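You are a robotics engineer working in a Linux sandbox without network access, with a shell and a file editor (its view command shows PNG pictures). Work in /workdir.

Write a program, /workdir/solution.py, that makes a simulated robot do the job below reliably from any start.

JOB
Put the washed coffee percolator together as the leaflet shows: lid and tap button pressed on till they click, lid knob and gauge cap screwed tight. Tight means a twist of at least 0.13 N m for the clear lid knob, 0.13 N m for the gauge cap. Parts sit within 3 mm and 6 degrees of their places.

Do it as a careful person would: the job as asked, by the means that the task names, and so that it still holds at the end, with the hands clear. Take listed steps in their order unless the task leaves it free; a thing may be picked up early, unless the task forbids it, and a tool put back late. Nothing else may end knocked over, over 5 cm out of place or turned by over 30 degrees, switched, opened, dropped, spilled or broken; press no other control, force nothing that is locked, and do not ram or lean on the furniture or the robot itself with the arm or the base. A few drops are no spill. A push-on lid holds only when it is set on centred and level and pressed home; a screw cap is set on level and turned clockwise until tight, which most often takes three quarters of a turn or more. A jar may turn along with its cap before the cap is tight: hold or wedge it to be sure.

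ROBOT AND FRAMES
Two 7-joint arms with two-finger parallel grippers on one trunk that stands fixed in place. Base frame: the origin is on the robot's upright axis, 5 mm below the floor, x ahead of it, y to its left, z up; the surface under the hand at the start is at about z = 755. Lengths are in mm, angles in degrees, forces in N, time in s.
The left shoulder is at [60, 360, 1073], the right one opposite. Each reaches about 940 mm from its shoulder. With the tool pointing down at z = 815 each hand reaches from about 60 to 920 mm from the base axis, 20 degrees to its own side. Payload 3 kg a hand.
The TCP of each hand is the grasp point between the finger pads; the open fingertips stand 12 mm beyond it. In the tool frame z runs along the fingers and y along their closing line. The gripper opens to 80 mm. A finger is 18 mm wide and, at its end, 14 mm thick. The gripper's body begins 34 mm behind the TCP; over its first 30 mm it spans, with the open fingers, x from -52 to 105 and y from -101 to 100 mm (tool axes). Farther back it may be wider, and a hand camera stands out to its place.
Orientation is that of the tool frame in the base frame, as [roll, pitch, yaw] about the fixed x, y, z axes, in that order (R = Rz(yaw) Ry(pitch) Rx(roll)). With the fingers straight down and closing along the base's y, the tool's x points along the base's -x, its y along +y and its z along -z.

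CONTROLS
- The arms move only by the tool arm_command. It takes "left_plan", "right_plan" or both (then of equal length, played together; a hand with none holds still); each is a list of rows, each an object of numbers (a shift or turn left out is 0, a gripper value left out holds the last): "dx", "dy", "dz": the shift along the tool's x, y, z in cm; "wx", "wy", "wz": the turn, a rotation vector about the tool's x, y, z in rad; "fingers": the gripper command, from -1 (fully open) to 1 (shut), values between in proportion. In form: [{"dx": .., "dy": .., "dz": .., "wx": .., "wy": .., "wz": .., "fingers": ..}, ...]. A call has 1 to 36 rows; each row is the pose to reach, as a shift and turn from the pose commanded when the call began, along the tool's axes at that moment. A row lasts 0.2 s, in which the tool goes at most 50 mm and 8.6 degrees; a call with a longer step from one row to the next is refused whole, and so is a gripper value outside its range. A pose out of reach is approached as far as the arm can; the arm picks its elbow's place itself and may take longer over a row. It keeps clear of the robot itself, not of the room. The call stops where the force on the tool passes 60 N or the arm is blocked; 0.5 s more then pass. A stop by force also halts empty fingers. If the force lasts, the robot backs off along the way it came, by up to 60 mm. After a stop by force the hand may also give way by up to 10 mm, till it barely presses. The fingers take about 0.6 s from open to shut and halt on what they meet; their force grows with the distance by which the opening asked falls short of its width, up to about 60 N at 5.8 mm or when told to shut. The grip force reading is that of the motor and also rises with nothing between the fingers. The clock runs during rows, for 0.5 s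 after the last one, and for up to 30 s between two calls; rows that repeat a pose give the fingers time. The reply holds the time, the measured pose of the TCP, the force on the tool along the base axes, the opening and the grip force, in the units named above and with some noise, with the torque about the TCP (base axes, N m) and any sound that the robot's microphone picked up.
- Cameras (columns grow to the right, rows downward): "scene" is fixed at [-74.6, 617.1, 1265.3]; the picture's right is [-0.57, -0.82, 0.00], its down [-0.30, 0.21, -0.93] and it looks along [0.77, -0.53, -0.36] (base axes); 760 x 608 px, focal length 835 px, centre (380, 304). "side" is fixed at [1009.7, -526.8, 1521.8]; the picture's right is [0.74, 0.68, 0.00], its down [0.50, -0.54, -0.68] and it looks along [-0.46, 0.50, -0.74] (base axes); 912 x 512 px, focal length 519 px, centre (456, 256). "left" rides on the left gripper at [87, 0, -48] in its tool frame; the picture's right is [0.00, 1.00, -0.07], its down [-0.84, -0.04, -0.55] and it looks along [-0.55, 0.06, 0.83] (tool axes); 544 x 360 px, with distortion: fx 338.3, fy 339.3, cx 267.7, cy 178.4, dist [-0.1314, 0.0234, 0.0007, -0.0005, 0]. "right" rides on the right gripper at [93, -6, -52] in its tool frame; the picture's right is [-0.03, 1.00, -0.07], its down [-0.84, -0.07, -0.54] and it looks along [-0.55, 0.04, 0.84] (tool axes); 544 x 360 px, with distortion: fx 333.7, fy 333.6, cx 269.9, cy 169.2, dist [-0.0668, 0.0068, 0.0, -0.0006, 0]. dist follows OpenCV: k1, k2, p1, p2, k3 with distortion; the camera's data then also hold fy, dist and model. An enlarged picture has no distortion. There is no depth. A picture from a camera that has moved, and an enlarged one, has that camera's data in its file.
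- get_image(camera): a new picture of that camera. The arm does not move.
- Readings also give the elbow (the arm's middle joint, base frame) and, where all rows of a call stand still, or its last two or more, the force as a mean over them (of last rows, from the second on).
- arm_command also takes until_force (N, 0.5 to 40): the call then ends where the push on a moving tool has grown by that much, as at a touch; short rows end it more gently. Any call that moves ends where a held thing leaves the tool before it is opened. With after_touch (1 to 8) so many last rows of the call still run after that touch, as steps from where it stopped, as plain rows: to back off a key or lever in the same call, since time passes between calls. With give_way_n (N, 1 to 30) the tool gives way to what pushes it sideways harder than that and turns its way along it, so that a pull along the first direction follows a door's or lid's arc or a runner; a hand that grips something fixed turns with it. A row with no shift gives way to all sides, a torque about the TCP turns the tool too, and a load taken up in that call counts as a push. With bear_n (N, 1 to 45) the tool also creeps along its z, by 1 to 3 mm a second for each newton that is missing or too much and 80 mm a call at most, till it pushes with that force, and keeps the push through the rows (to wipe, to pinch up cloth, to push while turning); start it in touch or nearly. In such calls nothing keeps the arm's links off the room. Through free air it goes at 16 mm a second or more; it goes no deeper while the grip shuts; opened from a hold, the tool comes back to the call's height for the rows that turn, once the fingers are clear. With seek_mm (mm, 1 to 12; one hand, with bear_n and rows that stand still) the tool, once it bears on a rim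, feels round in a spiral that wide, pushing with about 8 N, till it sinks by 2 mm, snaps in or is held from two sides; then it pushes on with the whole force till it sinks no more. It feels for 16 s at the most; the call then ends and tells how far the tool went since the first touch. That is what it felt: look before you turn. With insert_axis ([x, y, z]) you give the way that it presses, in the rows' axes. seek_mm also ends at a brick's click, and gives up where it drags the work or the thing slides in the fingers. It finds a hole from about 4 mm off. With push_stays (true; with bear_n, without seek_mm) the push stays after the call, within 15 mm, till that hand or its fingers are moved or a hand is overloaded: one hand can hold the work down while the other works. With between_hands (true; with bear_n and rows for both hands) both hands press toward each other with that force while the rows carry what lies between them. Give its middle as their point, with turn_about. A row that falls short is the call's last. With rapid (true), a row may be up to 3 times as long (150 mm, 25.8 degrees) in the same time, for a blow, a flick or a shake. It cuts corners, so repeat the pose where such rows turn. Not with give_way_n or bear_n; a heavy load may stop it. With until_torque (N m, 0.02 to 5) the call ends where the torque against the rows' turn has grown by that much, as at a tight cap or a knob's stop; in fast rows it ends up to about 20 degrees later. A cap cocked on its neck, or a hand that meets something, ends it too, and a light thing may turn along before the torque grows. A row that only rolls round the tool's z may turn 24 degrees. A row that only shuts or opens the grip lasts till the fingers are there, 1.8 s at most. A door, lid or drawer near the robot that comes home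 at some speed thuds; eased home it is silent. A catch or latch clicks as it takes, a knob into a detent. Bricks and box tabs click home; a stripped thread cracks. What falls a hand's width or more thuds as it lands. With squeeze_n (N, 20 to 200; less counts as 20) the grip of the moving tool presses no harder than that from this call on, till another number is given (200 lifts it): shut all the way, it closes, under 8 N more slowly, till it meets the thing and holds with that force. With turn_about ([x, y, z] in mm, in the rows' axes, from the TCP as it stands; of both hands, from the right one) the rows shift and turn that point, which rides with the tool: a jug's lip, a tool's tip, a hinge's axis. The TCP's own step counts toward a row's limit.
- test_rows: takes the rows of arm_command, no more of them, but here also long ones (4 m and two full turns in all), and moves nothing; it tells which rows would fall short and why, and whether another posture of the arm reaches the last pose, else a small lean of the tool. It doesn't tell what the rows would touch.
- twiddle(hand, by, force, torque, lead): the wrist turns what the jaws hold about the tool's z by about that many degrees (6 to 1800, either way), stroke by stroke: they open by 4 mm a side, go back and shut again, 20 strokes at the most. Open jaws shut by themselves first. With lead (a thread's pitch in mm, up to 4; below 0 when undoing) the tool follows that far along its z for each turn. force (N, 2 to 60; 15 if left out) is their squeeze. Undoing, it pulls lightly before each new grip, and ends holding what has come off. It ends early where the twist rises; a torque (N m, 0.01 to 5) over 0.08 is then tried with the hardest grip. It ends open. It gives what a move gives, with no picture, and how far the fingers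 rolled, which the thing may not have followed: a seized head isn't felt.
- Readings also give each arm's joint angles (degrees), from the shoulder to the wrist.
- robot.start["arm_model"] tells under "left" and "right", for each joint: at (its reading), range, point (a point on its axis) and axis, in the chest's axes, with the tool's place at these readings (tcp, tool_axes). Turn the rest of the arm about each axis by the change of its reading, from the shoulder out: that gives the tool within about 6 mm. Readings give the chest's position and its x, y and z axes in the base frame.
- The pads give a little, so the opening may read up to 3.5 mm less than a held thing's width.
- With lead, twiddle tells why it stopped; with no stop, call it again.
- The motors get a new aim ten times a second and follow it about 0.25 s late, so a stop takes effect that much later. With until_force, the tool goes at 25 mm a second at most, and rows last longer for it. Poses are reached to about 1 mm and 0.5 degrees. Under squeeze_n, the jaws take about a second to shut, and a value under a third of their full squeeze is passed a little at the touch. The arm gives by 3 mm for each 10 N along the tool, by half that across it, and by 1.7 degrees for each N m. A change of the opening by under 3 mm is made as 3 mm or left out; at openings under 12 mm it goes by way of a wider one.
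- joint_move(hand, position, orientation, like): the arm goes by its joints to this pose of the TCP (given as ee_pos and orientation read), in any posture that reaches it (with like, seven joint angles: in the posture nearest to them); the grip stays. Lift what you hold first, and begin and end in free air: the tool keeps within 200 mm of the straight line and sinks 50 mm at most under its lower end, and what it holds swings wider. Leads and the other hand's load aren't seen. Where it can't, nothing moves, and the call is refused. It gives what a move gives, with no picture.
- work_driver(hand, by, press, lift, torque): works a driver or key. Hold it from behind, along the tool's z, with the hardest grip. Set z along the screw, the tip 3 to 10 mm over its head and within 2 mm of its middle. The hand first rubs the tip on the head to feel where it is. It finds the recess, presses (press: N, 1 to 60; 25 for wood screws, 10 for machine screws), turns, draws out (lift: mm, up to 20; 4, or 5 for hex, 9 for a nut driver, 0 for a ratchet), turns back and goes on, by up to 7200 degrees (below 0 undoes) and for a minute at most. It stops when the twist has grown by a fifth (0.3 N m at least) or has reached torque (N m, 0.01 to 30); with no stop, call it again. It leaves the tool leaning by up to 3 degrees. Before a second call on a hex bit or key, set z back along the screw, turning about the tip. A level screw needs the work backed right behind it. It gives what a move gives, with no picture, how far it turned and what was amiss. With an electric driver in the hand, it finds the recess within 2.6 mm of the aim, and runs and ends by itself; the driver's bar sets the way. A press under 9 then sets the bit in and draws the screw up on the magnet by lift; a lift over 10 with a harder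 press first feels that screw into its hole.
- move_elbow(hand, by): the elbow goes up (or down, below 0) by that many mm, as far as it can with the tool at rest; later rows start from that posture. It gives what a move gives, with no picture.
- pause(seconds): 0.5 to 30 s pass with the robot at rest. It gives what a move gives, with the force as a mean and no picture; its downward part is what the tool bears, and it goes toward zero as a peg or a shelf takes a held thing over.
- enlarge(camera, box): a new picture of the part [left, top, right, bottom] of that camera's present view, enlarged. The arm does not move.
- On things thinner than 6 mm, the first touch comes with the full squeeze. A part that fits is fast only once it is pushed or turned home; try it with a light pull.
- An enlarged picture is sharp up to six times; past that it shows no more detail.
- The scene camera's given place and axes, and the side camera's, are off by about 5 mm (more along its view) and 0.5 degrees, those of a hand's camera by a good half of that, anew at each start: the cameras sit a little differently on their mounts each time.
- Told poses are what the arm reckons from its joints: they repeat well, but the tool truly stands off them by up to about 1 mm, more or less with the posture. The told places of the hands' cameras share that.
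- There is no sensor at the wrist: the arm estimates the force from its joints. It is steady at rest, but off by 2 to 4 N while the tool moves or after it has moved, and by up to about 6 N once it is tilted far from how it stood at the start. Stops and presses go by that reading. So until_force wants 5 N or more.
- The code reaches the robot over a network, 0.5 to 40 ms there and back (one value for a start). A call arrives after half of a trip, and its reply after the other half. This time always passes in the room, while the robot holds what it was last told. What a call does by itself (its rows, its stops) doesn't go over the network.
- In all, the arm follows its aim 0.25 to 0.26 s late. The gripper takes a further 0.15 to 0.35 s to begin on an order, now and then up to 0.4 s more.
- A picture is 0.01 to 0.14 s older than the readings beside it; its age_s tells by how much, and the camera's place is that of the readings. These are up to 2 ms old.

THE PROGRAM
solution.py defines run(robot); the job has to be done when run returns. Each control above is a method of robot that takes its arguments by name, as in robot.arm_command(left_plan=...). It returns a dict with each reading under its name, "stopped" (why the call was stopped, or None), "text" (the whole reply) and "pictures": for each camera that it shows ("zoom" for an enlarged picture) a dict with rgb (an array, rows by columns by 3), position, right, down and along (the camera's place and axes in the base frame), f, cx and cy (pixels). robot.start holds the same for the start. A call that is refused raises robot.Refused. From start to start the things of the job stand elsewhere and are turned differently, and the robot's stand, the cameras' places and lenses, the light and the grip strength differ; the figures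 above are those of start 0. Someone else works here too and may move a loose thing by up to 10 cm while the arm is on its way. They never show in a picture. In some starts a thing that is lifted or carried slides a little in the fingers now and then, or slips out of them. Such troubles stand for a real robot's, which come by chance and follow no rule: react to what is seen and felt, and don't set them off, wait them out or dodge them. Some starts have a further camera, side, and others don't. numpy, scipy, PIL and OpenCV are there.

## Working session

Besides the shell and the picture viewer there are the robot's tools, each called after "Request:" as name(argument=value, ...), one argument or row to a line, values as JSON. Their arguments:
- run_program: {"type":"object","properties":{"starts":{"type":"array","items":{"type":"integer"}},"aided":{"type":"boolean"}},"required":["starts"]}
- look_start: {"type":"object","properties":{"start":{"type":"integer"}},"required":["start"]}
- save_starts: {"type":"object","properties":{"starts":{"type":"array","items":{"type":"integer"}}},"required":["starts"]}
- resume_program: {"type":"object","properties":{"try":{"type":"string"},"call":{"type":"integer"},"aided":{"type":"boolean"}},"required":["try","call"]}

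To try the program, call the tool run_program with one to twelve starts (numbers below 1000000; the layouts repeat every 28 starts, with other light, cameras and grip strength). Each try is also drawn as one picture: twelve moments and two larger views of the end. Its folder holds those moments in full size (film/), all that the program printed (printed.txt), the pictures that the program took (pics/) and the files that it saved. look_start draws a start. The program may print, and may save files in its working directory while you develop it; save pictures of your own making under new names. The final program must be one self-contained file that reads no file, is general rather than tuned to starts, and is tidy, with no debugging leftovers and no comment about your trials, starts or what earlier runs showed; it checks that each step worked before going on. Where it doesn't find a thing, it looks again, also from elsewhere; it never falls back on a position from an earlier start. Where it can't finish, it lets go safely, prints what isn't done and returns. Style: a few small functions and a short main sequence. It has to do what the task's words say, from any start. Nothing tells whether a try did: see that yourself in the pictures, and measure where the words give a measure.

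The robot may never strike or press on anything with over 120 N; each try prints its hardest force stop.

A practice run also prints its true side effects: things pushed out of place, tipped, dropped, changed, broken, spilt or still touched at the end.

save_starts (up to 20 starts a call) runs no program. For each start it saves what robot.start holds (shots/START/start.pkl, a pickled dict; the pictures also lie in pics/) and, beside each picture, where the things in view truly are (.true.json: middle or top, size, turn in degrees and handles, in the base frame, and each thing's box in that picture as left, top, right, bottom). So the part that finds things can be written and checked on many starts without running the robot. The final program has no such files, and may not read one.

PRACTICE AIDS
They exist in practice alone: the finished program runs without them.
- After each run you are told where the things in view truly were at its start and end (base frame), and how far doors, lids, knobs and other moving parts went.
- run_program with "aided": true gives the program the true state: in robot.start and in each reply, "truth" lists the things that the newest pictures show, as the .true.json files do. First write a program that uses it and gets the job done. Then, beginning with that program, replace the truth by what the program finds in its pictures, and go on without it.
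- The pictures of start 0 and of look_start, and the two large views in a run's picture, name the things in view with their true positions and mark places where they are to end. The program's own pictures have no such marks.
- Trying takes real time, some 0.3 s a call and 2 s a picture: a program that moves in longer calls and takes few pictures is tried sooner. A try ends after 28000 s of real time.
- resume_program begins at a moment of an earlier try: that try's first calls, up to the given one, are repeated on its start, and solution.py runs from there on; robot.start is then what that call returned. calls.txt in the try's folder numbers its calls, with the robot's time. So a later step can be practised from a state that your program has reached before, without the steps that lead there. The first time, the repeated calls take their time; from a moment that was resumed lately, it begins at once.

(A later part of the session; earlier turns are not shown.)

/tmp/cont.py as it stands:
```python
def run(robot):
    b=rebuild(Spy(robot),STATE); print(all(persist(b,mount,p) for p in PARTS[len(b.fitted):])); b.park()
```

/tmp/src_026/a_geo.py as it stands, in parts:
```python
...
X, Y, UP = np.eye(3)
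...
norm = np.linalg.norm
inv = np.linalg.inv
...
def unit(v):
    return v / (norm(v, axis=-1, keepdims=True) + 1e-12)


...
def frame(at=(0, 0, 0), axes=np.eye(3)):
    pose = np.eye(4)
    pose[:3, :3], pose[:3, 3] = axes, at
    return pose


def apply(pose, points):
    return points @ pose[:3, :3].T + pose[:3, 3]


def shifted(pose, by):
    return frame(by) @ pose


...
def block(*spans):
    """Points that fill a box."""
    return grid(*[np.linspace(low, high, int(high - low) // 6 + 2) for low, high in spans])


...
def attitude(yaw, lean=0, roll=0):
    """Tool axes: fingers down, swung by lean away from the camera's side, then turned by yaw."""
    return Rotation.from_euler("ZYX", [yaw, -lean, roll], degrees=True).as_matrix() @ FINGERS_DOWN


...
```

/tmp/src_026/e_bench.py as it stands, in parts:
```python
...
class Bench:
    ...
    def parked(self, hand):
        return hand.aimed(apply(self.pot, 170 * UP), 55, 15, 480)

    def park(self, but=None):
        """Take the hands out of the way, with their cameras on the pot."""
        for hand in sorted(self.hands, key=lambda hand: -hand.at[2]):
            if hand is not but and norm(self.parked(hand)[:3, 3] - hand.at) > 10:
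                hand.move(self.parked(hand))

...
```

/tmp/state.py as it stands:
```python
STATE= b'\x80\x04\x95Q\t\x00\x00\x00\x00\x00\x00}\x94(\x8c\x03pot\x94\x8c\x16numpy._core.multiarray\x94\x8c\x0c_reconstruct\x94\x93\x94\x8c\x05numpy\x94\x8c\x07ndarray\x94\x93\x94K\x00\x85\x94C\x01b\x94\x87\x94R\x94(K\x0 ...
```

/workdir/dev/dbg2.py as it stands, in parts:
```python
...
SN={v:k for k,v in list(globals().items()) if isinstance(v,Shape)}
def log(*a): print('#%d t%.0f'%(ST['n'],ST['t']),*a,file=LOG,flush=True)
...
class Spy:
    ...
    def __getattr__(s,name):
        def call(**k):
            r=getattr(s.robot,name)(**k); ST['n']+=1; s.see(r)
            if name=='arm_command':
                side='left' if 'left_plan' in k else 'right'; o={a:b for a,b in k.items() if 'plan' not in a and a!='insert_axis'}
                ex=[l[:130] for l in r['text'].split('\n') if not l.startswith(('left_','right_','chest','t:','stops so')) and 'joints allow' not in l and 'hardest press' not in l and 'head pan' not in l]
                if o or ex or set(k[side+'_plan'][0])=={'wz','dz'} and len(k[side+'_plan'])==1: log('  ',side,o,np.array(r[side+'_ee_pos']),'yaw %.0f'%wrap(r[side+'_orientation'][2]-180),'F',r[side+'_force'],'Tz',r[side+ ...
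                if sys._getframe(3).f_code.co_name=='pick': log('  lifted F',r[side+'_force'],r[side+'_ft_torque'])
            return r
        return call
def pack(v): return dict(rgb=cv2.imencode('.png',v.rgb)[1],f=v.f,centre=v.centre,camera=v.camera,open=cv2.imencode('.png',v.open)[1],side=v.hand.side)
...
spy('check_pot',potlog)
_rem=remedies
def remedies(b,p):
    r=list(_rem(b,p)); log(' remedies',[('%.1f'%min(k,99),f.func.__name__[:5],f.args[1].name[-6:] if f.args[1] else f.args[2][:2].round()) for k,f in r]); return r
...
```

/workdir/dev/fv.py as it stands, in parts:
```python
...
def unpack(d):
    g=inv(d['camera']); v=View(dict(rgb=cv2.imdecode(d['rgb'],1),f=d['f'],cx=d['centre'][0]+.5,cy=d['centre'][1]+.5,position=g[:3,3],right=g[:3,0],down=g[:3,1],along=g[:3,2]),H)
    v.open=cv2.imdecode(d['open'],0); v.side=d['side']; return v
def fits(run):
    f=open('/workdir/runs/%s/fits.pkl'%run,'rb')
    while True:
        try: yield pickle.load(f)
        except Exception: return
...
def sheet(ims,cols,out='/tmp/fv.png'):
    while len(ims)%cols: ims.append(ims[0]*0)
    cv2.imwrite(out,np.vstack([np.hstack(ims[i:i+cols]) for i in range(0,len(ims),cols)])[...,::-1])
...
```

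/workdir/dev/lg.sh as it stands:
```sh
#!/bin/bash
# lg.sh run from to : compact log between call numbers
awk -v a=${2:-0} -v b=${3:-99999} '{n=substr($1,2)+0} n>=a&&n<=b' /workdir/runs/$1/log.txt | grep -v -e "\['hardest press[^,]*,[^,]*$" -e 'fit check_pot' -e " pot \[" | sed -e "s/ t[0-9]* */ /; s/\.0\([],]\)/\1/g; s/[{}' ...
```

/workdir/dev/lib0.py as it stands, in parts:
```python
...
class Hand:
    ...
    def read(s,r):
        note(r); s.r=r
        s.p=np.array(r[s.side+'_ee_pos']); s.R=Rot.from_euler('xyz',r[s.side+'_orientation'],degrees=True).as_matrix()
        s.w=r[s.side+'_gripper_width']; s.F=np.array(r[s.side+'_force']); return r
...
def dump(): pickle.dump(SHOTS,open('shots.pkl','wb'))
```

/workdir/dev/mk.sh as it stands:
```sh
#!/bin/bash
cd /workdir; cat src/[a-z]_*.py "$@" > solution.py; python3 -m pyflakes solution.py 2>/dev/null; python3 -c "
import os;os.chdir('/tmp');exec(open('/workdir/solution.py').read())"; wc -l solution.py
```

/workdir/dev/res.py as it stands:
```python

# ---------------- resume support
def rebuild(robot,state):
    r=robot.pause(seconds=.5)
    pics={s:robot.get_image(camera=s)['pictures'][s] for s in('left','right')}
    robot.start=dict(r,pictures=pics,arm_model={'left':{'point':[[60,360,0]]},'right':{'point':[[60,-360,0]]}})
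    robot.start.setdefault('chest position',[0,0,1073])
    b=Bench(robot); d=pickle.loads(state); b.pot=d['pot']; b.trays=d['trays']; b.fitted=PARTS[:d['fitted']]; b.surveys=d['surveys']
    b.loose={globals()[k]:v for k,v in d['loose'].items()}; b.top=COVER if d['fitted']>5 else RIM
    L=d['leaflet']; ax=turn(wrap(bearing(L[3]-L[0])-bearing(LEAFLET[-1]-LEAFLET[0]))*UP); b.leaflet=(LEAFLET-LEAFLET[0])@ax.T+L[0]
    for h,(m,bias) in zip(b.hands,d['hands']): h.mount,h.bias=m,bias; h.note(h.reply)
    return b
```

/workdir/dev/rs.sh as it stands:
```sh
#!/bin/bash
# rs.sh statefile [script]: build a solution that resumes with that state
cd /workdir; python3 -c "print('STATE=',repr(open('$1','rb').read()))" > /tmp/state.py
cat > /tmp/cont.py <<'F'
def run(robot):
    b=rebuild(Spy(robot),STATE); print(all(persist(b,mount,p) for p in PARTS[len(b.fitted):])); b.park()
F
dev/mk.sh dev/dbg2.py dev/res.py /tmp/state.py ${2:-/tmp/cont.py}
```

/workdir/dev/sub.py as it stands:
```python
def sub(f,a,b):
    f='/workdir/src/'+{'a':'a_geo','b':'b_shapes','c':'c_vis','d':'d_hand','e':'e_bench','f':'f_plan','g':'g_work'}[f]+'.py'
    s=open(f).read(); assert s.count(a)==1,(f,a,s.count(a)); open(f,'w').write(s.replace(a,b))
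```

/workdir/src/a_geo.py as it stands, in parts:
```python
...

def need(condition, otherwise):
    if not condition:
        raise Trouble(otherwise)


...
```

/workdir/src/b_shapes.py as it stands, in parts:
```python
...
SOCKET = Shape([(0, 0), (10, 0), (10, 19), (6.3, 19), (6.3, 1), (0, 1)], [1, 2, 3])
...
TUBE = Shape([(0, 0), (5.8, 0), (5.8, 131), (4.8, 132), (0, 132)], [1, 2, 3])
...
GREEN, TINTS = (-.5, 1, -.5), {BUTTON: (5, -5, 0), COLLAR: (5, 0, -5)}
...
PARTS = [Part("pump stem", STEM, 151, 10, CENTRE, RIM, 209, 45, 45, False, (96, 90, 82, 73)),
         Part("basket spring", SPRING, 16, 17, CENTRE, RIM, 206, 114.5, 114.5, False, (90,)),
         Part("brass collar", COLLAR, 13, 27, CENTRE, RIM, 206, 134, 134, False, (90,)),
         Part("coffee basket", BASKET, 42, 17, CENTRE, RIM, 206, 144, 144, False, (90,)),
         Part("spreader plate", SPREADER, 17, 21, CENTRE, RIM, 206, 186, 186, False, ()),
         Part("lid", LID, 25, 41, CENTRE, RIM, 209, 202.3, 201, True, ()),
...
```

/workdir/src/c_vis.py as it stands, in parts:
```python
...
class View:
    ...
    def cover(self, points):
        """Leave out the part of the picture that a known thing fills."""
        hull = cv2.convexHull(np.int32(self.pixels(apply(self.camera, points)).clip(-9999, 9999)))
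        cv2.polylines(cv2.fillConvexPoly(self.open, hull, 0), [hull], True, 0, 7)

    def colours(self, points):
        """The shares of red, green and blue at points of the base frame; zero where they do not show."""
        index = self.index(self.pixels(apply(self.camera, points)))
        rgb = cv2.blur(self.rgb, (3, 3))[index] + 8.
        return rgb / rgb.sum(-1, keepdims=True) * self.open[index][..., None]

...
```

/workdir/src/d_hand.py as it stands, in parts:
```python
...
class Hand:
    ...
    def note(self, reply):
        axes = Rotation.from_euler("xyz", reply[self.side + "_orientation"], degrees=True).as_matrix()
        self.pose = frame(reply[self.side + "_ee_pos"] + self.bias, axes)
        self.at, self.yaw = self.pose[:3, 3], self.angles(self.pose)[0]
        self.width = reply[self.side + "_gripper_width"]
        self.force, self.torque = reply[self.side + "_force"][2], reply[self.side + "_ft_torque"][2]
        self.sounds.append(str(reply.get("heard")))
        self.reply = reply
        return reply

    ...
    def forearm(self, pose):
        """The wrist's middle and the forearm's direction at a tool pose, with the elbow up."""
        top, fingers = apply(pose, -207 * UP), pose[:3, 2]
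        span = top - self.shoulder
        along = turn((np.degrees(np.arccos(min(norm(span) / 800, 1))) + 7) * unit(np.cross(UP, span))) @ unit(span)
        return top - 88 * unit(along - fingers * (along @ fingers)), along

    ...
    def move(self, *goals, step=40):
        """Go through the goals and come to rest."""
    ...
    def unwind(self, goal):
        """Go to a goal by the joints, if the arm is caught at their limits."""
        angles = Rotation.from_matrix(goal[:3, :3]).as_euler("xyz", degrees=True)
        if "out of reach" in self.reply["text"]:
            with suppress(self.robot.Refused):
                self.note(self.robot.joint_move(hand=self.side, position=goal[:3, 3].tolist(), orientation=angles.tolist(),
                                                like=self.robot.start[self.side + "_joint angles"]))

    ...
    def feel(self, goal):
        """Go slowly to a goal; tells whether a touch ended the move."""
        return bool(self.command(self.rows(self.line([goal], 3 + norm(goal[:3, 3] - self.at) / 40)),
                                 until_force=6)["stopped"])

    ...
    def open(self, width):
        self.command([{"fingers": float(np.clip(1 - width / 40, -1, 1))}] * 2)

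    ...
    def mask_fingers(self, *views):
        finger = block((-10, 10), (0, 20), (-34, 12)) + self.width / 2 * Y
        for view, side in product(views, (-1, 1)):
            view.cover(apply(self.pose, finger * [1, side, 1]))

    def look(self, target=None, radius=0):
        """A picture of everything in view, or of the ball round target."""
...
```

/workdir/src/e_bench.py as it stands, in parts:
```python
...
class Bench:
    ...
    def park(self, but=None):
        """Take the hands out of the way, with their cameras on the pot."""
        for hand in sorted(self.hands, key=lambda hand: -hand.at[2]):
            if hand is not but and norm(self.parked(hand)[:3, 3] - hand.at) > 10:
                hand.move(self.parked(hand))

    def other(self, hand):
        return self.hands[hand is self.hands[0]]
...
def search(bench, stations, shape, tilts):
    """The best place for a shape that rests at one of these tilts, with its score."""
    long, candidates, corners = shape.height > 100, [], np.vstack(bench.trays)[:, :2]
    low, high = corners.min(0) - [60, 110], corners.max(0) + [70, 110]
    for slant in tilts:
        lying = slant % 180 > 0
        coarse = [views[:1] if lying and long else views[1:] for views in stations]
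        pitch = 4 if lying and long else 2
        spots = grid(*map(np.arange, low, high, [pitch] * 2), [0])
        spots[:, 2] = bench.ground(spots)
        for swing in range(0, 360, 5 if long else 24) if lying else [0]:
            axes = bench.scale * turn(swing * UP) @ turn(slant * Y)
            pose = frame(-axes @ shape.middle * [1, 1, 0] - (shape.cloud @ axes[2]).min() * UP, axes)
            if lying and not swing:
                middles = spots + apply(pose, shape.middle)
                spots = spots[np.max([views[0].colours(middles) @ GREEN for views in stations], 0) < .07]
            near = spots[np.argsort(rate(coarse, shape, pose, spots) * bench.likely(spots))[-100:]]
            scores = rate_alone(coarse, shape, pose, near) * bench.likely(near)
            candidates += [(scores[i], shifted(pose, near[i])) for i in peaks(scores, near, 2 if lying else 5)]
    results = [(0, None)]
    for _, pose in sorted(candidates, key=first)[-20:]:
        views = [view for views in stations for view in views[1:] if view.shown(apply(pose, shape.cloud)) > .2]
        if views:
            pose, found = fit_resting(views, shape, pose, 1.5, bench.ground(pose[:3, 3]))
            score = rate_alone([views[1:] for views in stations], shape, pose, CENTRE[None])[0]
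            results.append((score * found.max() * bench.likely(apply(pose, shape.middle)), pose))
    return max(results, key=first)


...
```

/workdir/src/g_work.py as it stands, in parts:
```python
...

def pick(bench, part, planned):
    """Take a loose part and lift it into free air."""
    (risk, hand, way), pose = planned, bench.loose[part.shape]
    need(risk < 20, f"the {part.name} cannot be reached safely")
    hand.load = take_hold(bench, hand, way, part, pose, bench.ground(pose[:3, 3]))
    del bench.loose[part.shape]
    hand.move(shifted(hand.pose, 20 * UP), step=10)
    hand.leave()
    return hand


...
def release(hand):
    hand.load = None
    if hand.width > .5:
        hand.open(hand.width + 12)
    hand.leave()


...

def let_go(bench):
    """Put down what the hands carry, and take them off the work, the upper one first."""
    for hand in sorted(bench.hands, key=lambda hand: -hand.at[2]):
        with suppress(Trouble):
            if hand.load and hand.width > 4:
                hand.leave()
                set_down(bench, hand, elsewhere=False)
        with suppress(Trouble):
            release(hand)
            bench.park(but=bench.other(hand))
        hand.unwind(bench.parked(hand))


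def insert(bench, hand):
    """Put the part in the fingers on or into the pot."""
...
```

```bash
cd /workdir && W=190 dev/lg.sh 037_start5 32 60 | grep search | cut -c1-110; W=190 dev/lg.sh 037_start5 104 142 | grep -v remedies; echo; grep -e '==' -e TROUBLE -e carried -e plan_pick -e remedies runs/037_start9/log.txt | sed 's/the commanded pose is now the measured one//' | cut -c1-200 | sed -n '3,24p'
```

```text
#58 search LID 0.36 [645. -266. 765.] tilt 0 true [645 -267 766] tilt 0 z[749 782]
#58 search STEM 0.36 [647. 381. 829.] tilt 0 true [648 380 829] tilt 0 z[750 909]
#58 search BASKET 0.32 [620. 287. 772.] tilt 0 true [621 286 771] tilt 0 z[750 792]
#58 search SPREADER 0.42 [738. 304. 758.] tilt 0 true [739 304 758] tilt 0 z[750 767]
#58 search TUBE 0.27 [502. -346. 815.] tilt 0 true [502 -347 815] tilt 0 z[749 880]
#58 search BUTTON 0.59 [442. -214. 761.] tilt 0 true [443 -214 760] tilt 0 z[749 772]
#58 search KNOB 0.26 [508. -217. 763.] tilt 0 true [508 -217 764] tilt 0 z[749 778]
#58 search COLLAR 0.52 [510. 395. 754.] tilt 0 true [511 395 754] tilt 0 z[750 759]
#58 search CAP 0.39 [447. -328. 763.] tilt 0 true [448 -329 763] tilt 0 z[749 776]
#58 search SOCKET 0.22 [528. 220. 758.] tilt 0 
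#58 search SPRING 0.10 [512. -355. 758.] tilt 4 true [528 219 759] tilt 0 z[750 769]
#106 plan_pick right risk 38.86 [512. -355. 765.9] [133.96 38.2 1.8] up [0. -70. 263.]
#106 plan_pick right risk 0.06 [501.78 -346.28 874.2] [45. 0. 0.] up [0. 0. 226.]
#112 fit take_hold TUBE [0.78 0.77] d [0.17 -0.38 0.64] at [502. -346.7 815.5] tilt 0.2 true [502 -347 815] tilt 0 z[749 880]
#112 fit take_hold TUBE [0.76 0.77] d [0.24 -0.34 0.76] at [502. -346.6 815.2] tilt 0.0 true [502 -347 815] tilt 0 z[749 880]
#114 right force: 6 [502.1 -346.3 874.9] yaw 45 F [1.8 0.1 0.4] Tz 0.22 w 26.1 
#116 right squeeze_n: 45 [502.1 -346.2 874.9] yaw 45 F [1.6 0.2 0.2] Tz 0.2 w 10.6 
#117 lifted F [1.1 1.4 -0.5] [-0.18 0.18 0.12]
#118 plan_setting_down right risk 0.00 [686.86 -370.73 873.44] [51.5 -0. -0.2] up [0. 0. 227.]
#121 right force: 6 [687.3 -370.2 875.1] yaw 52 F [0.8 0.8 -1.6] Tz 0.08 w 10.6 ["STOP force]
#123 plan_pick right risk 0.36 [511.95 -354.98 764.96] [75.02 0.38 3.49] up [0. 0. 248.]
#129 fit take_hold SPRING [0.42 0.47] d [4.61 -1.97 -0.53] at [516.2 -356.8 757.8] tilt 4.3 true [528 219 759] tilt 0 z[750 769]
#129 fit take_hold SPRING [0.45 0.47] d [4.9 -2.59 -0.05] at [515.9 -357.2 758.3] tilt 0.0 true [528 219 759] tilt 0 z[750 769]
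#131 right force: 6 [515.9 -356.9 765.3] yaw 75 F [0.7 -0.2 -0.7] Tz 0.13 w 31.4 
#132 right squeeze_n: 45 [516. -357. 765.1] yaw 75 F [1.3 -0.4 0.5] Tz 0.06 w 19.8 
#133 lifted F [1.9 0.5 -5.6] [-0.26 0.4 -0.1]
#134 plan_insertion right risk 0.28 [608.16 8.59 922.12] [81.37 0.2 0.] up [0. 0. 91.]
#140 fit see_load SPRING [0.31 0.21] d [-0.04 -0.01 0.03] at [608.8 7.9 973.9] tilt 1.3 true [532 352 759] tilt 0 z[750 769]
#140 load [0.07 -0.03 15.63] swing -9.9 at [609. 9.3 973.6] H [0.26 0.31 0.3 0.31 0.26 0.34]
#141 fit see_site RIM [0.05] d [-0.49 1.21 0.] at [607.7 9.9 950.9] tilt 0.0 
#142 fit see_site RIM [0.03] d [-0.76 -0.85 0.] at [607.4 7.8 950.9] tilt 0.0 
#142 !! TROUBLE the place for the basket spring does not show @ [fetch insert see_site] true [532 352 759] tilt 0 z[750 769]

#74 t118   plan_pick right risk 0.77 [ 668.97 -209.51  896.49] [60.  8.  0.] up [  0.   0. 227.]
#104 t169 == basket spring 
#107 t172   plan_pick right risk 2.95 [753.67 -28.2  770.67] [-15.  23.   0.] up [-52.   0. 240.]
#112 t186 !! TROUBLE stopped in row 9 (right hand): the arm was blocked (forearm on something outside);  @ ['fetch', 'pick', 'take_hold', 'move'] true [752.0, -26.0, 756.0] tilt 0 z[746.0, 765.0] yaw 
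#116 t194 == basket spring again
#144 t211   plan_pick right risk 3.89 [753.15 -27.33 770.91] [-15.  23.   0.] up [-126.    0.  239.]
#149 t250 !! TROUBLE stopped in row 10 (right hand): the arm was blocked (forearm on something outside);  @ ['fetch', 'pick', 'take_hold', 'move'] true [752.0, -26.0, 756.0] tilt 0 z[746.0, 765.0] yaw
#153 t257 == basket spring again
#181 t274   plan_pick right risk 4.87 [752.77 -28.09 770.83] [-15.  23.   0.] up [-126.    0.  239.]
#181 t274  remedies [('6.7', 'move_', 'basket'), ('6.5', 'g', array([-56.,  32.])), ('6.6', 'g', array([ 0., 35.])), ('9.6', 'g', array([-56., -33.])), ('6.5', 'g', array([82., 47.])), ('22.1', 'g', a
#186 t314 !! TROUBLE stopped in row 12 (right hand): the arm was blocked;  @ ['fetch', 'pick', 'take_hold', 'move'] true [752.0, -26.0, 756.0] tilt 0 z[746.0, 765.0] yaw -142.0
#190 t322 == basket spring again
#218 t340   plan_pick right risk 51.67 [622.41 -67.31 761.68] [-48.22 -25.     0.  ] up [  0.   0. 249.]
#218 t340  remedies [('40.8', 'move_', 'spring'), ('11.3', 'move_', 'basket'), ('43.1', 'move_', ' plate'), ('44.3', 'g', array([82., 47.])), ('44.3', 'g', array([-56.,  32.])), ('44.3', 'g', array([ 
#218 t340   plan_pick left risk 0.98 [670.75 -91.48 788.73] [-45.   0.   0.] up [-49.   0. 226.]
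#238 t409   plan_pick right risk 7.44 [622.41 -67.31 761.99] [-48.22 -45.    -0.  ] up [  0.   0. 248.]
#238 t409  remedies [('9.3', 'move_', 'spring'), ('8.2', 'move_', ' plate'), ('11.3', 'g', array([82., 47.])), ('11.6', 'g', array([-56.,  32.])), ('11.6', 'g', array([ 0., 35.])), ('11.7', 'g', array
#244 t450 !! TROUBLE the basket spring is not where it was seen @ ['fetch', 'pick', 'take_hold', 'need'] true [752.0, -26.0, 756.0] tilt 0 z[746.0, 765.0] yaw -142.0
#249 t462 == basket spring again
#277 t478   plan_pick left risk 3.64 [753.97 -27.97 761.94] [45. 29. -0.] up [-131.    0.  248.]
#307 t559 == brass collar 
#310 t562   plan_pick right risk 0.97 [ 763.91 -208.94  759.03] [90.  0.  0.] up [  0.   0. 251.]
```

```bash
cd /workdir && W=190 dev/lg.sh 037_start9 107 116 | cut -c1-150;  grep ' pot \[' runs/037_start9/log.txt | sed -n '3,7p' | cut -c1-120; cat > dev/w4.py <<'F'
def run(robot):
    r=robot.pause(seconds=.5); print({k:v for k,v in r.items() if k.startswith('right_')})
    ims=[]
    for c in('scene','left','side'):
        try: ims.append(cv2.resize(robot.get_image(camera=c)['pictures'][c]['rgb'],(640,450)))
        except Exception as e: print(e)
    cv2.imwrite('both.png',np.hstack(ims)[...,::-1])
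F
dev/rs.sh runs/037_start9/state104.pkl dev/w4.py; cat > /tmp/x.py <<'F'
import sys; sys.path.insert(0,'/workdir/dev')
from fv import *
ims=[]
for run,s in (('037_start5','SPRING'),('037_start4','TUBE'),('037_start14','TUBE')):
    for k,who,sn,vs,pose,fr,ab,p,f in fits(run):
        if sn==s and who=='take_hold':
            ims.append(cv2.resize(unpack(vs[0]).rgb,(450,300))); break
sheet(ims,3)
F
OMP_NUM_THREADS=1 python3 /tmp/x.py; for r in runs/0{26,33,37}_*; do echo $r $(grep -m1 'search TUBE' $r/log.txt | cut -c18-50) $(grep -m1 'search SOCKET' $r/log.txt | cut -c18-52) $(grep -m1 'search SPRING' $r/log.txt | cut -c18-90); done
```

```text
#107 plan_pick right risk 2.95 [753.67 -28.2 770.67] [-15. 23. 0.] up [-52. 0. 240.]
#112 right [750.9 -25.6 847.5] yaw -16 F [-0.4 -0.7 0] Tz 0.14 w 30.7 [the right forearm leant on something up to 54 N stopped in row 9 (right hand): 
#112 !! TROUBLE stopped in row 9 (right hand): the arm was blocked (forearm on something outside); the commanded pose is now the measured one @ [fetch
#113 left [453.5 357.4 1196.2] yaw -55 F [-2.5 0.8 1] Tz -0.02 w 26.4 [the right forearm leant on something up to 13 N]
#114 right [751.4 -26.3 847.3] yaw -16 F [-0.1 -0.3 -0.1] Tz 0.2 w 42.6 [the right forearm leant on something up to 13 N]
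#115 right [702.1 -26.1 1008.3] yaw -14 F [-0.5 1.2 1.2] Tz 0.05 w 42.6 [the right forearm leant on something up to 11 N]
#116 == basket spring again
#107 t172  pot [601.53 140.32 740.61] S 0.996 face -175.0 true [601.15 141.64] 741.0 -174.0
#118 t194  pot [603.84 138.95 740.61] S 0.996 face -172.5 true [603.04 140.52] 741.0 -172.0
#155 t257  pot [605.38 139.03 740.61] S 0.996 face -171.0 true [604.98 139.96] 741.0 -171.0
#192 t322  pot [605.22 138.8  740.61] S 0.996 face -171.0 true [604.98 139.96] 741.0 -171.0
#251 t462  pot [605.22 138.94 740.61] S 0.996 face -171.0 true [604.98 139.96] 741.0 -171.0
1426 solution.py
runs/026_start0 UBE 0.33 [ 666. -297. 824.] tilt OCKET 0.33 [ 684. -318. 769.] tilt PRING 0.42 [502. 252. 769.] tilt 0 true [502.0, 253.0, 770.0] tilt 0 z[76
runs/026_start1 UBE 0.31 [ 571. -155. 812.] tilt OCKET 0.35 [ 597. -154. 756.] tilt PRING 0.24 [651. 322. 756.] tilt 0 true [650.0, 323.0, 756.0] tilt 0 z[74
runs/026_start12 UBE 0.28 [ 743. -208. 820.] tilt OCKET 0.28 [ 755. -228. 762.] tilt PRING 0.14 [745. 214. 762.] tilt 0 true [745.0, 214.0, 763.0] tilt 0 z[75
runs/026_start20 UBE 0.29 [ 498. -460. 830.] tilt OCKET 0.34 [ 523. -455. 772.] tilt PRING 0.13 [ 719. -143. 767.] tilt 0 true [719.0, -142.0, 767.0] tilt 0
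runs/026_start25 UBE 0.36 [ 665. -335. 815.] tilt OCKET 0.44 [ 644. -349. 760.] tilt PRING 0.32 [535. 158. 760.] tilt 0 true [536.0, 159.0, 760.0] tilt 0 z[75
runs/026_start6 UBE 0.22 [ 720. -219. 822.] tilt OCKET 0.37 [ 725. -235. 771.] tilt PRING 0.28 [807. 252. 767.] tilt 0 true [807.0, 254.0, 768.0] tilt 0 z[75
runs/033_start10 UBE 0.39 [ 545. -275. 824.] tilt OCKET 0.47 [ 553. -255. 770.] tilt PRING 0.35 [556. 250. 770.] tilt 0 true [555.0, 250.0, 769.0] tilt 0 z[76
runs/033_start18 UBE 0.23 [ 646. -431. 813.] tilt OCKET 0.44 [ 672. -418. 758.] tilt PRING 0.34 [656. 107. 758.] tilt 0 true [656.0, 107.0, 758.0] tilt 0 z[74
runs/033_start28 UBE 0.34 [ 665. -297. 823.] tilt OCKET 0.35 [ 684. -319. 769.] tilt PRING 0.46 [501. 252. 769.] tilt 0 true [502.0, 252.0, 770.0] tilt 0 z[76
runs/033_start34 UBE 0.34 [ 720. -219. 823.] tilt OCKET 0.31 [ 725. -235. 768.] tilt PRING 0.26 [807. 255. 768.] tilt 0 true [807.0, 255.0, 768.0] tilt 0 z[75
runs/033_start57 UBE 0.41 [ 570. -155. 811.] tilt OCKET 0.45 [ 596. -155. 756.] tilt PRING 0.19 [652. 318. 756.] tilt 0 true [652.0, 319.0, 756.0] tilt 0 z[74
runs/033_start8 UBE 0.23 [367. 143. 816.] tilt 0 OCKET 0.29 [364. 122. 761.] tilt 0 PRING 0.18 [ 624. -387. 760.] tilt 0 true [623.0, -388.0, 761.0] tilt 0
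runs/037_start14 UBE 0.35 [ 557. -286. 813.] tilt OCKET 0.41 [ 573. -272. 756.] tilt PRING 0.17 [740. 202. 751.] tilt 0 true [740.0, 202.0, 751.0] tilt 0 z[74
runs/037_start3 UBE 0.32 [ 604. -378. 821.] tilt OCKET 0.35 [ 631. -376. 764.] tilt PRING 0.25 [792. 65. 764.] tilt 0 true [791.0, 66.0, 765.0] tilt 0 z[755
runs/037_start4 UBE 0.27 [634. 277. 823.] tilt 0 OCKET 0.30 [627. 263. 767.] tilt 0 PRING 0.30 [ 459. -242. 767.] tilt 0 true [460.0, -243.0, 768.0] tilt 0
runs/037_start5 UBE 0.27 [ 502. -346. 815.] tilt OCKET 0.22 [528. 220. 758.] tilt 0 PRING 0.10 [ 512. -355. 758.] tilt 4 true [528.0, 219.0, 759.0] tilt 0 z
runs/037_start7 UBE 0.25 [544. 176. 819.] tilt 0 OCKET 0.32 [563. 165. 762.] tilt 0 PRING 0.34 [ 518. -392. 762.] tilt 0 true [519.0, -393.0, 763.0] tilt 0
runs/037_start9 UBE 0.31 [687. 455. 811.] tilt 0 OCKET 0.45 [673. 480. 755.] tilt 0 PRING 0.12 [754. -28. 755.] tilt 0 true [752.0, -26.0, 756.0] tilt 0 z[74
```

Request:
resume_program(
  try="037_start9",
  call=112,
)

```text
start 9: the program ran to its end; ended at 187 s after 4 calls; force stops 0; side effects: perk base is still touched; picture: runs/045_start9/film.png
truly, at the start (base frame, mm): coffee percolator middle [574.0, 142.0, 845.0], turned -103.0 degrees; pump stem middle [670.0, -207.0, 826.0], turned -50.0 degrees; basket spring middle [752.0, -26.0, 756.0], turned -142.0 degrees; brass collar middle [764.0, -207.0, 751.0], turned -33.0 degrees; coffee basket middle [670.0, -90.0, 767.0], turned 155.0 degrees; spreader plate middle [553.0, -107.0, 755.0], turned -155.0 degrees; gauge tube middle [685.0, 456.0, 811.0], turned 12.0 degrees; percolator lid middle [537.0, 385.0, 762.0], turned -167.0 degrees; clear lid knob middle [673.0, 341.0, 760.0], turned -26.0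 degrees; gauge cap middle [716.0, 472.0, 759.0], turned 171.0 degrees; tap button middle [741.0, 388.0, 757.0], turned 102.0 degrees; green parts tray middle [628.0, 404.0, 753.0], turned 101.0 degrees; coffee percolator leaflet middle [865.0, 150.0, 1027.0], turned -88.0 degrees
truly, at the end (base frame, mm): coffee percolator middle [578.0, 137.0, 845.0], turned -82.0 degrees; pump stem middle [603.0, 140.0, 866.0], turned -26.0 degrees; basket spring middle [752.0, -26.0, 756.0], turned -142.0 degrees; brass collar middle [764.0, -207.0, 751.0], turned -33.0 degrees; coffee basket middle [670.0, -90.0, 767.0], turned 155.0 degrees; spreader plate middle [553.0, -107.0, 755.0], turned -155.0 degrees; gauge tube middle [685.0, 456.0, 811.0], turned 12.0 degrees; percolator lid middle [537.0, 385.0, 762.0], turned -167.0 degrees; clear lid knob middle [673.0, 341.0, 760.0], turned -26.0 degrees; gauge cap middle [716.0, 472.0, 759.0], turned 171.0 degrees; tap button middle [741.0, 388.0, 757.0], turned 102.0 degrees; green parts tray middle [673.0, -128.0, 748.0], turned 98.0 degrees; coffee percolator leaflet middle [865.0, 150.0, 1027.0], turned -88.0 degrees; cheese grater crank middle [1066.0, -122.0, 1049.0], turned to -0.0 degrees (shut 0.0, open 360.0); cheese bowl middle [1064.0, -256.0, 900.0], turned -123.0 degrees
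truly, parts that move: mash mill crank turns from 0 (shut) to 360 (open) degrees: -0 at the start, -0 to -0 on the way, -0 at the end; cheese grater crank turns from 0 (shut) to 360 (open) degrees: -0 at the start, -0 to -0 on the way, -0 at the end
{'right_ee_pos': [751.3, -25.6, 847.3], 'right_orientation': [178.6, 23.7, 164.1], 'right_force': [-1.2, -0.8, -0.2], 'right_mean force': [-1.18, -0.77, -0.22], 'right_ft_torque': [-0.05, -0.33, 0.15], 'right_gripper_width': 30.7, 'right_grasp_force': 0.1, 'right_joint angles': [-116.7, -60.6, 134.7, 84.9, 36.7, 33.3, 28.4], 'right_elbow': [249.1, -114.9, 1178.0]}
```

View /tmp/fv.png

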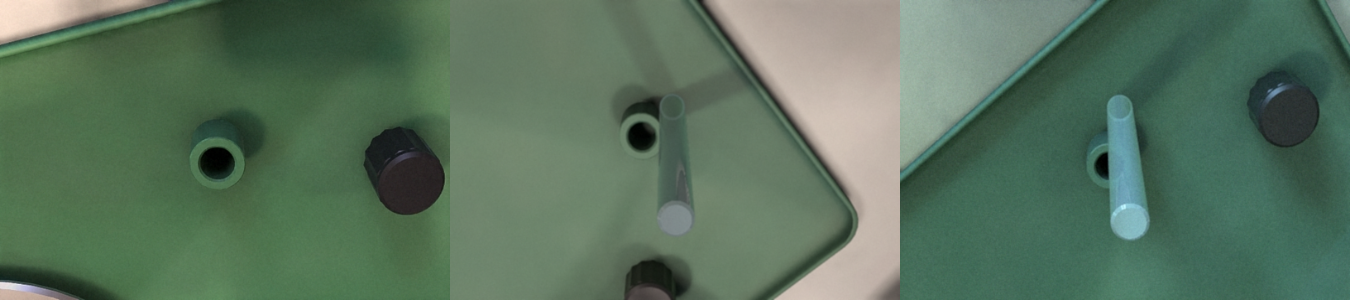

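```bash
cd /workdir && cat > dev/w4.py <<'F'
def run(robot):
    b=rebuild(robot,STATE); h=b.hands[1]
    def show(tag):
        e=np.array(h.reply['right_elbow']); side=unit(np.cross(UP,h.forearm(h.pose)[0]-h.shoulder))
        print(tag,h.at.round(),e,'swing %.0f'%((e-h.shoulder)@side),h.reply['right_joint angles'],'t',h.reply['t'],[l[:150] for l in h.reply['text'].split('\n') if not l.startswith(('left_','right_','chest','t:'))])
    show('now')
    h.move(frame([702,-27,1008],attitude(-15,23)),step=15); show('top')
    h.note(robot.move_elbow(hand='right',by=300)); show('raised')
    for p in [725,-27,930],[750,-27,850],[753,-27,800]:
        h.move(frame(p,attitude(-15,23)),step=15); show('')
    h.note(robot.move_elbow(hand='right',by=300)); show('raised')
    h.move(frame([702,-27,1008],attitude(-15,23)),step=15); show('top')
    b.park(); show('park')
    h.note(robot.move_elbow(hand='right',by=300)); show('raised')
    h.move(frame([702,-27,1008],attitude(-15,23))); show('top')
F
dev/rs.sh runs/037_start9/state104.pkl dev/w4.py
```

```text
1434 solution.py
```

Request:
resume_program(
  try="037_start9",
  call=112,
)

```text
start 9: the program crashed; ended at 197 s after 8 calls; force stops 0; side effects: perk base is still touched; picture: runs/046_start9/film.png
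truly, at the start (base frame, mm): coffee percolator middle [574.0, 142.0, 845.0], turned -103.0 degrees; pump stem middle [670.0, -207.0, 826.0], turned -50.0 degrees; basket spring middle [752.0, -26.0, 756.0], turned -142.0 degrees; brass collar middle [764.0, -207.0, 751.0], turned -33.0 degrees; coffee basket middle [670.0, -90.0, 767.0], turned 155.0 degrees; spreader plate middle [553.0, -107.0, 755.0], turned -155.0 degrees; gauge tube middle [685.0, 456.0, 811.0], turned 12.0 degrees; percolator lid middle [537.0, 385.0, 762.0], turned -167.0 degrees; clear lid knob middle [673.0, 341.0, 760.0], turned -26.0 degrees; gauge cap middle [716.0, 472.0, 759.0], turned 171.0 degrees; tap button middle [741.0, 388.0, 757.0], turned 102.0 degrees; green parts tray middle [628.0, 404.0, 753.0], turned 101.0 degrees; coffee percolator leaflet middle [865.0, 150.0, 1027.0], turned -88.0 degrees
truly, at the end (base frame, mm): coffee percolator middle [578.0, 136.0, 845.0], turned -82.0 degrees; pump stem middle [603.0, 139.0, 865.0], turned -26.0 degrees; basket spring middle [752.0, -26.0, 756.0], turned -142.0 degrees; brass collar middle [764.0, -207.0, 751.0], turned -33.0 degrees; coffee basket middle [670.0, -90.0, 767.0], turned 155.0 degrees; spreader plate middle [553.0, -107.0, 755.0], turned -155.0 degrees; gauge tube middle [685.0, 456.0, 811.0], turned 12.0 degrees; percolator lid middle [537.0, 385.0, 762.0], turned -167.0 degrees; clear lid knob middle [673.0, 341.0, 760.0], turned -26.0 degrees; gauge cap middle [716.0, 472.0, 759.0], turned 171.0 degrees; tap button middle [741.0, 388.0, 757.0], turned 102.0 degrees; green parts tray middle [673.0, -128.0, 748.0], turned 98.0 degrees; coffee percolator leaflet middle [865.0, 150.0, 1027.0], turned -88.0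 degrees; cheese bowl middle [1064.0, -256.0, 900.0], turned -123.0 degrees; cheese grater crank middle [1066.0, -122.0, 1049.0], turned to -0.0 degrees (shut 0.0, open 360.0)
truly, parts that move: cheese grater crank turns from 0 (shut) to 360 (open) degrees: -0 at the start, -0 to -0 on the way, -0 at the end; mash mill crank turns from 0 (shut) to 360 (open) degrees: -0 at the start, -0 to -0 on the way, -0 at the end
now [751. -26. 848.] [ 249.1 -114.9 1178. ] swing 132 [-116.7, -60.6, 134.7, 84.9, 36.7, 33.3, 28.4] t 186.8 ['the right forearm leant on something, up to 13 N', 'hardest press of base, trunk or arm so far: 49 N', 'stops so far: 1']
top [ 702.  -26. 1007.] [ 182.1 -132.  1272.9] swing 137 [-102.3, -43.4, 121.2, 95.5, 28.0, 44.3, 30.1] t 190.2 ["right joints allow a turn about the tool's z of: [100.0, -260.0]", 'the right forearm leant on something, up to 13 N', 'hardest press of base, trunk or arm so far: 49 N', 'stops so far: 1']
raised [ 702.  -26. 1006.] [ 217.  -198.9 1310.1] swing 61 [-123.4, -30.3, 149.0, 96.6, -2.1, 40.6, 47.7] t 191.6 ['right hand out of reach, approached as far as the arm can: row 1', 'hardest press of base, trunk or arm so far: 49 N', 'stops so far: 1']
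 [725. -27. 930.] [ 237.  -159.1 1260. ] swing 92 [-120.7, -42.7, 143.4, 93.1, 11.8, 35.1, 40.2] t 193.7 ["right joints allow a turn about the tool's z of: [100.0, -260.0]", 'hardest press of base, trunk or arm so far: 49 N', 'stops so far: 1']
 [749. -27. 850.] [ 267.2 -143.1 1201.9] swing 98 [-124.7, -54.4, 145.6, 85.9, 18.5, 31.3, 37.2] t 195.8 ["right joints allow a turn about the tool's z of: [100.0, -260.0]", 'hardest press of base, trunk or arm so far: 49 N', 'stops so far: 1']
Traceback (most recent call last):
  File "solution.py", line 1429, in run
    h.move(frame(p,attitude(-15,23)),step=15); show('')
    ~~~~~~^^^^^^^^^^^^^^^^^^^^^^^^^^^^^^^^^^^
  File "solution.py", line 468, in move
    raise Trouble(stopped or f"the {self.side} hand fell short")
<run_path>.Trouble: stopped in row 4 (right hand): the arm was blocked (forearm on something outside); the commanded pose is now the measured one
```

```bash
cd /workdir && cat > dev/w4.py <<'F'
def run(robot):
    b=rebuild(robot,STATE); h=b.hands[1]
    def show(tag):
        e=np.array(h.reply['right_elbow']); side=unit(np.cross(UP,h.forearm(h.pose)[0]-h.shoulder))
        print(tag,h.at.round(),e,'swing %.0f'%((e-h.shoulder)@side),h.reply['right_joint angles'],'t',h.reply['t'])
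    print(h.reply['left_joint angles'])
    top=frame([702,-27,1008],attitude(-15,23))
    h.move(top,step=15); show('top')
    b.park(); show('park')
    h.reply['text']='out of reach'; robot.start['right_joint angles']=[7.5,-1.9,5.4,125,.2,56.9,12.8]
    h.unwind(b.parked(h)); show('unwound')
    for k in range(3):
        h.move(top); show('top')
        if k==0:
            h.move(frame([753,-27,800],attitude(-15,23)),step=15); show('down'); h.move(top)
        b.park(); show('park')
    for p,y in(([670,-209,1120],60),([600,140,1150],20),([600,140,1000],100),([560,-400,1000],-60)):
        h.move(frame(p,attitude(y,8))); show('p'); b.park(); show('park')
F
dev/rs.sh runs/037_start9/state104.pkl dev/w4.py
```

```text
1437 solution.py
```

Request:
resume_program(
  try="037_start9",
  call=112,
)

```text
start 9: the program ran to its end; ended at 249 s after 22 calls; force stops 0; side effects: none; picture: runs/047_start9/film.png
truly, at the start (base frame, mm): coffee percolator middle [574.0, 142.0, 845.0], turned -103.0 degrees; pump stem middle [670.0, -207.0, 826.0], turned -50.0 degrees; basket spring middle [752.0, -26.0, 756.0], turned -142.0 degrees; brass collar middle [764.0, -207.0, 751.0], turned -33.0 degrees; coffee basket middle [670.0, -90.0, 767.0], turned 155.0 degrees; spreader plate middle [553.0, -107.0, 755.0], turned -155.0 degrees; gauge tube middle [685.0, 456.0, 811.0], turned 12.0 degrees; percolator lid middle [537.0, 385.0, 762.0], turned -167.0 degrees; clear lid knob middle [673.0, 341.0, 760.0], turned -26.0 degrees; gauge cap middle [716.0, 472.0, 759.0], turned 171.0 degrees; tap button middle [741.0, 388.0, 757.0], turned 102.0 degrees; green parts tray middle [628.0, 404.0, 753.0], turned 101.0 degrees; coffee percolator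 leaflet middle [865.0, 150.0, 1027.0], turned -88.0 degrees
truly, at the end (base frame, mm): coffee percolator middle [578.0, 137.0, 845.0], turned -82.0 degrees; pump stem middle [603.0, 140.0, 865.0], turned -26.0 degrees; basket spring middle [752.0, -26.0, 756.0], turned -142.0 degrees; brass collar middle [764.0, -207.0, 751.0], turned -33.0 degrees; coffee basket middle [670.0, -90.0, 767.0], turned 155.0 degrees; spreader plate middle [553.0, -107.0, 755.0], turned -155.0 degrees; gauge tube middle [685.0, 456.0, 811.0], turned 12.0 degrees; percolator lid middle [537.0, 385.0, 762.0], turned -167.0 degrees; clear lid knob middle [673.0, 341.0, 760.0], turned -26.0 degrees; gauge cap middle [716.0, 472.0, 759.0], turned 171.0 degrees; tap button middle [741.0, 388.0, 757.0], turned 102.0 degrees
truly, parts that move: cheese grater crank turns from 0 (shut) to 360 (open) degrees: -0 at the start, -0 to -0 on the way, -0 at the end; mash mill crank turns from 0 (shut) to 360 (open) degrees: -0 at the start, -0 to -0 on the way, -0 at the end
[-0.7, -35.3, -3.7, 136.4, 11.2, 71.2, -61.9]
top [ 702.  -26. 1007.] [ 182.1 -133.  1272.9] swing 136 [-102.3, -43.4, 121.2, 95.5, 28.0, 44.3, 30.1] t 190.2
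park [ 426.  -79. 1180.] [ 145.1 -527.9 1340. ] swing -186 [-82.2, 43.5, 131.6, 131.4, -33.7, 67.5, 8.9] t 193.6
unwound [ 425.  -80. 1180.] [  12.1 -407.1 1393. ] swing -10 [40.1, -26.5, -3.6, 133.7, 3.7, 58.4, -19.8] t 198.2
top [ 702.  -27. 1007.] [ 242.1 -244.  1318. ] swing 10 [34.7, 26.8, -5.5, 96.1, -20.6, 42.6, 58.4] t 201.5
down [753. -26. 801.] [ 321.  -204.9 1193.1] swing 20 [32.7, 53.9, -7.3, 82.5, -21.1, 28.5, 61.5] t 205.4
park [ 426.  -79. 1179.] [  11.1 -402.9 1393. ] swing -6 [38.7, -26.1, -2.4, 133.4, 4.3, 58.6, -20.4] t 210.9
top [ 702.  -28. 1008.] [ 242.8 -245.8 1318.1] swing 8 [33.7, 26.7, -4.5, 96.0, -20.8, 42.8, 58.8] t 214.2
park [ 425.  -80. 1179.] [   8.8 -402.  1393. ] swing -4 [37.3, -26.3, -1.3, 133.7, 5.1, 58.5, -21.1] t 217.5
top [ 703.  -28. 1008.] [ 244.  -248.  1318.3] swing 6 [32.5, 26.7, -3.1, 96.1, -21.8, 42.6, 59.0] t 220.9
park [ 425.  -78. 1178.] [   6.9 -399.  1393. ] swing 0 [36.4, -26.2, -0.2, 133.6, 5.2, 58.5, -20.6] t 224.2
p [ 670. -208. 1120.] [ 188. -320. 1371.] swing 12 [26.3, 9.8, -14.9, 100.6, 9.4, 64.8, -51.9] t 226.7
park [ 425.  -80. 1179.] [   7.1 -401.1 1392.9] swing -2 [36.7, -26.4, -0.8, 133.7, 5.2, 58.7, -21.4] t 229.2
p [ 601.  140. 1151.] [ 234.  -205.1 1302. ] swing -8 [39.7, 30.9, 5.7, 65.1, -6.1, 76.8, 25.5] t 232.0
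park [ 424.  -80. 1179.] [   6.  -399.9 1393.1] swing -0 [36.0, -26.5, 0.0, 133.8, 5.5, 58.5, -21.3] t 234.7
p [599. 140. 999.] [ 252.1 -199.  1282.1] swing -6 [39.1, 35.5, 3.0, 79.1, 6.0, 61.5, -61.3] t 237.6
park [ 425.  -79. 1179.] [   7.  -400.  1393.1] swing -1 [36.4, -26.3, -0.3, 133.7, 5.3, 58.4, -20.9] t 240.5
p [ 561. -400. 1001.] [ 117.9 -363.  1394. ] swing 1 [-2.4, -4.3, -0.5, 136.1, -9.8, 44.4, 63.7] t 244.7
park [ 424.  -79. 1178.] [   6.  -399.2 1392.8] swing 0 [36.1, -26.4, -0.1, 133.8, 5.5, 58.5, -21.1] t 248.8
```

```bash
cd /workdir && cat > /tmp/e.py <<'F'
import sys; sys.path.insert(0,'dev')
from sub import sub
sub('d','''        """Go to a goal by the joints, if the arm is caught at their limits."""''','''        """Go to a goal by the joints, if the arm is caught at their limits or its shoulder has swung round."""''')
sub('d','''        if "out of reach" in self.reply["text"]:''','''        if "out of reach" in self.reply["text"] or abs(self.reply[self.side + "_joint angles"][2]) > 60:''')
sub('d','''        self.force, self.torque = reply[self.side + "_force"][2], reply[self.side + "_ft_torque"][2]
''','''        self.torque = reply[self.side + "_ft_torque"][2]
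''')
sub('e','''                hand.move(self.parked(hand))
''','''                hand.move(self.parked(hand))
                hand.unwind(self.parked(hand))
''')
sub('e','''    low, high = corners.min(0) - [60, 110], corners.max(0) + [70, 110]
''','''    low, high = corners.min(0) - [60, 110], corners.max(0) + [70, 110]
    if shape is SOCKET and TUBE in bench.loose:
        low, high = apply(bench.loose[TUBE], TUBE.middle)[:2] + [[-120], [120]]
''')
sub('a','''def need(condition, otherwise):''','''class Stuck(Trouble):
    """A step cannot be done without force."""


def need(condition, otherwise):''')
sub('g','''def pick(bench, part, planned):''','''def green_rose(before, after, spots, lift):
    """Whether the green round these spots has come up by lift between two views, rather than stayed."""
    was, stayed, rose = before.colours(spots), after.colours(spots), after.colours(spots + lift)
    shown = was.any(1) & stayed.any(1) & rose.any(1)
    return norm((rose - was)[shown] @ GREEN) < .6 * norm((stayed - was)[shown] @ GREEN)


def lift_off(bench, hand):
    """Raise the part in the fingers a little, and put it back if its tray comes up with it."""
    (part, held, taken), start, views = hand.load, hand.pose, []
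    for pose in start, shifted(start, 20 * UP):
        hand.move(pose, step=10)
        views.append(hand.look())
        hand.mask_fingers(views[-1])
        views[-1].cover(apply(hand.pose @ held, part.shape.cloud))
    if green_rose(*views, taken[:3, 3] + block((-90, 90), (-90, 90), (6, 7)), 20 * UP):
        hand.feel(start)
        release(hand)
        raise Stuck(f"the {part.name} is stuck fast in its tray")


def pick(bench, part, planned):''')
sub('g','''    hand.move(shifted(hand.pose, 20 * UP), step=10)
''','''    lift_off(bench, hand)
''')
F
python3 /tmp/e.py; grep -n "\.force\b" src/*.py; cat > dev/w3.py <<'F'
def run(robot):
    robot=Spy(robot); b=rebuild(robot,STATE)
    hand=min(b.hands,key=lambda h:h.at[2]); part=PARTS[len(b.fitted)]; taken=b.loose[part.shape]; held=inv(hand.pose)@taken
    start=hand.pose; views=[]
    for pose in start, shifted(start, 20 * UP):
        hand.move(pose, step=10)
        views.append(hand.look())
        hand.mask_fingers(views[-1])
        views[-1].cover(apply(hand.pose @ held, part.shape.cloud))
    pickle.dump(([pack(v) for v in views],taken),open('lift.pkl','wb'))
F
dev/rs.sh runs/037_start3/state183.pkl dev/w3.py
```

```text
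1457 solution.py
```

```bash
cd /workdir && cat > /tmp/e.py <<'F'
import sys; sys.path.insert(0,'dev')
from sub import sub
sub('g','''            let_go(bench)
    return False''','''            let_go(bench)
            if isinstance(trouble, Stuck):
                break
    return False''')
s=open('dev/dbg2.py').read()
s=s.replace("_rem=remedies\n","""LIFTS=open('lifts.pkl','wb'); _gr=green_rose
def green_rose(before,after,spots,lift):
    was, stayed, rose = before.colours(spots), after.colours(spots), after.colours(spots + lift)
    shown = was.any(1) & stayed.any(1) & rose.any(1); r=_gr(before,after,spots,lift)
    b=sys._getframe(1).f_locals['bench']; sh=sys._getframe(1).f_locals['part'].shape
    gap=max(cv2.pointPolygonTest(np.float32(t[:,:2]),spots.mean(0)[:2].tolist(),True) for t in b.trays)-sh.radius
    log(' lift',SN[sh],'gap %.0f rose %.2f stayed %.2f n %d'%(gap,norm((rose-was)[shown]@GREEN),norm((stayed-was)[shown]@GREEN),shown.sum()),r)
    pickle.dump((ST['n'],SN[sh],gap,pack(before),pack(after),spots),LIFTS); LIFTS.flush()
    return r and gap<12
_rem=remedies
""")
s=s.replace("                if sys._getframe(3).f_code.co_name=='pick': log('  lifted F',r[side+'_force'],r[side+'_ft_torque'])\n","                if abs(r[side+'_joint angles'][2])>60: log('  swung',side,r[side+'_joint angles'])\n            if name=='joint_move': log('  joint_move',k['hand'],r[k['hand']+'_joint angles'],r['stopped'])\n")
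s=s.replace("and 'head pan' not in l]","and 'head pan' not in l]")
open('dev/dbg2.py','w').write(s)
F
python3 /tmp/e.py; dev/mk.sh dev/dbg2.py
```

```text
1446 solution.py
```

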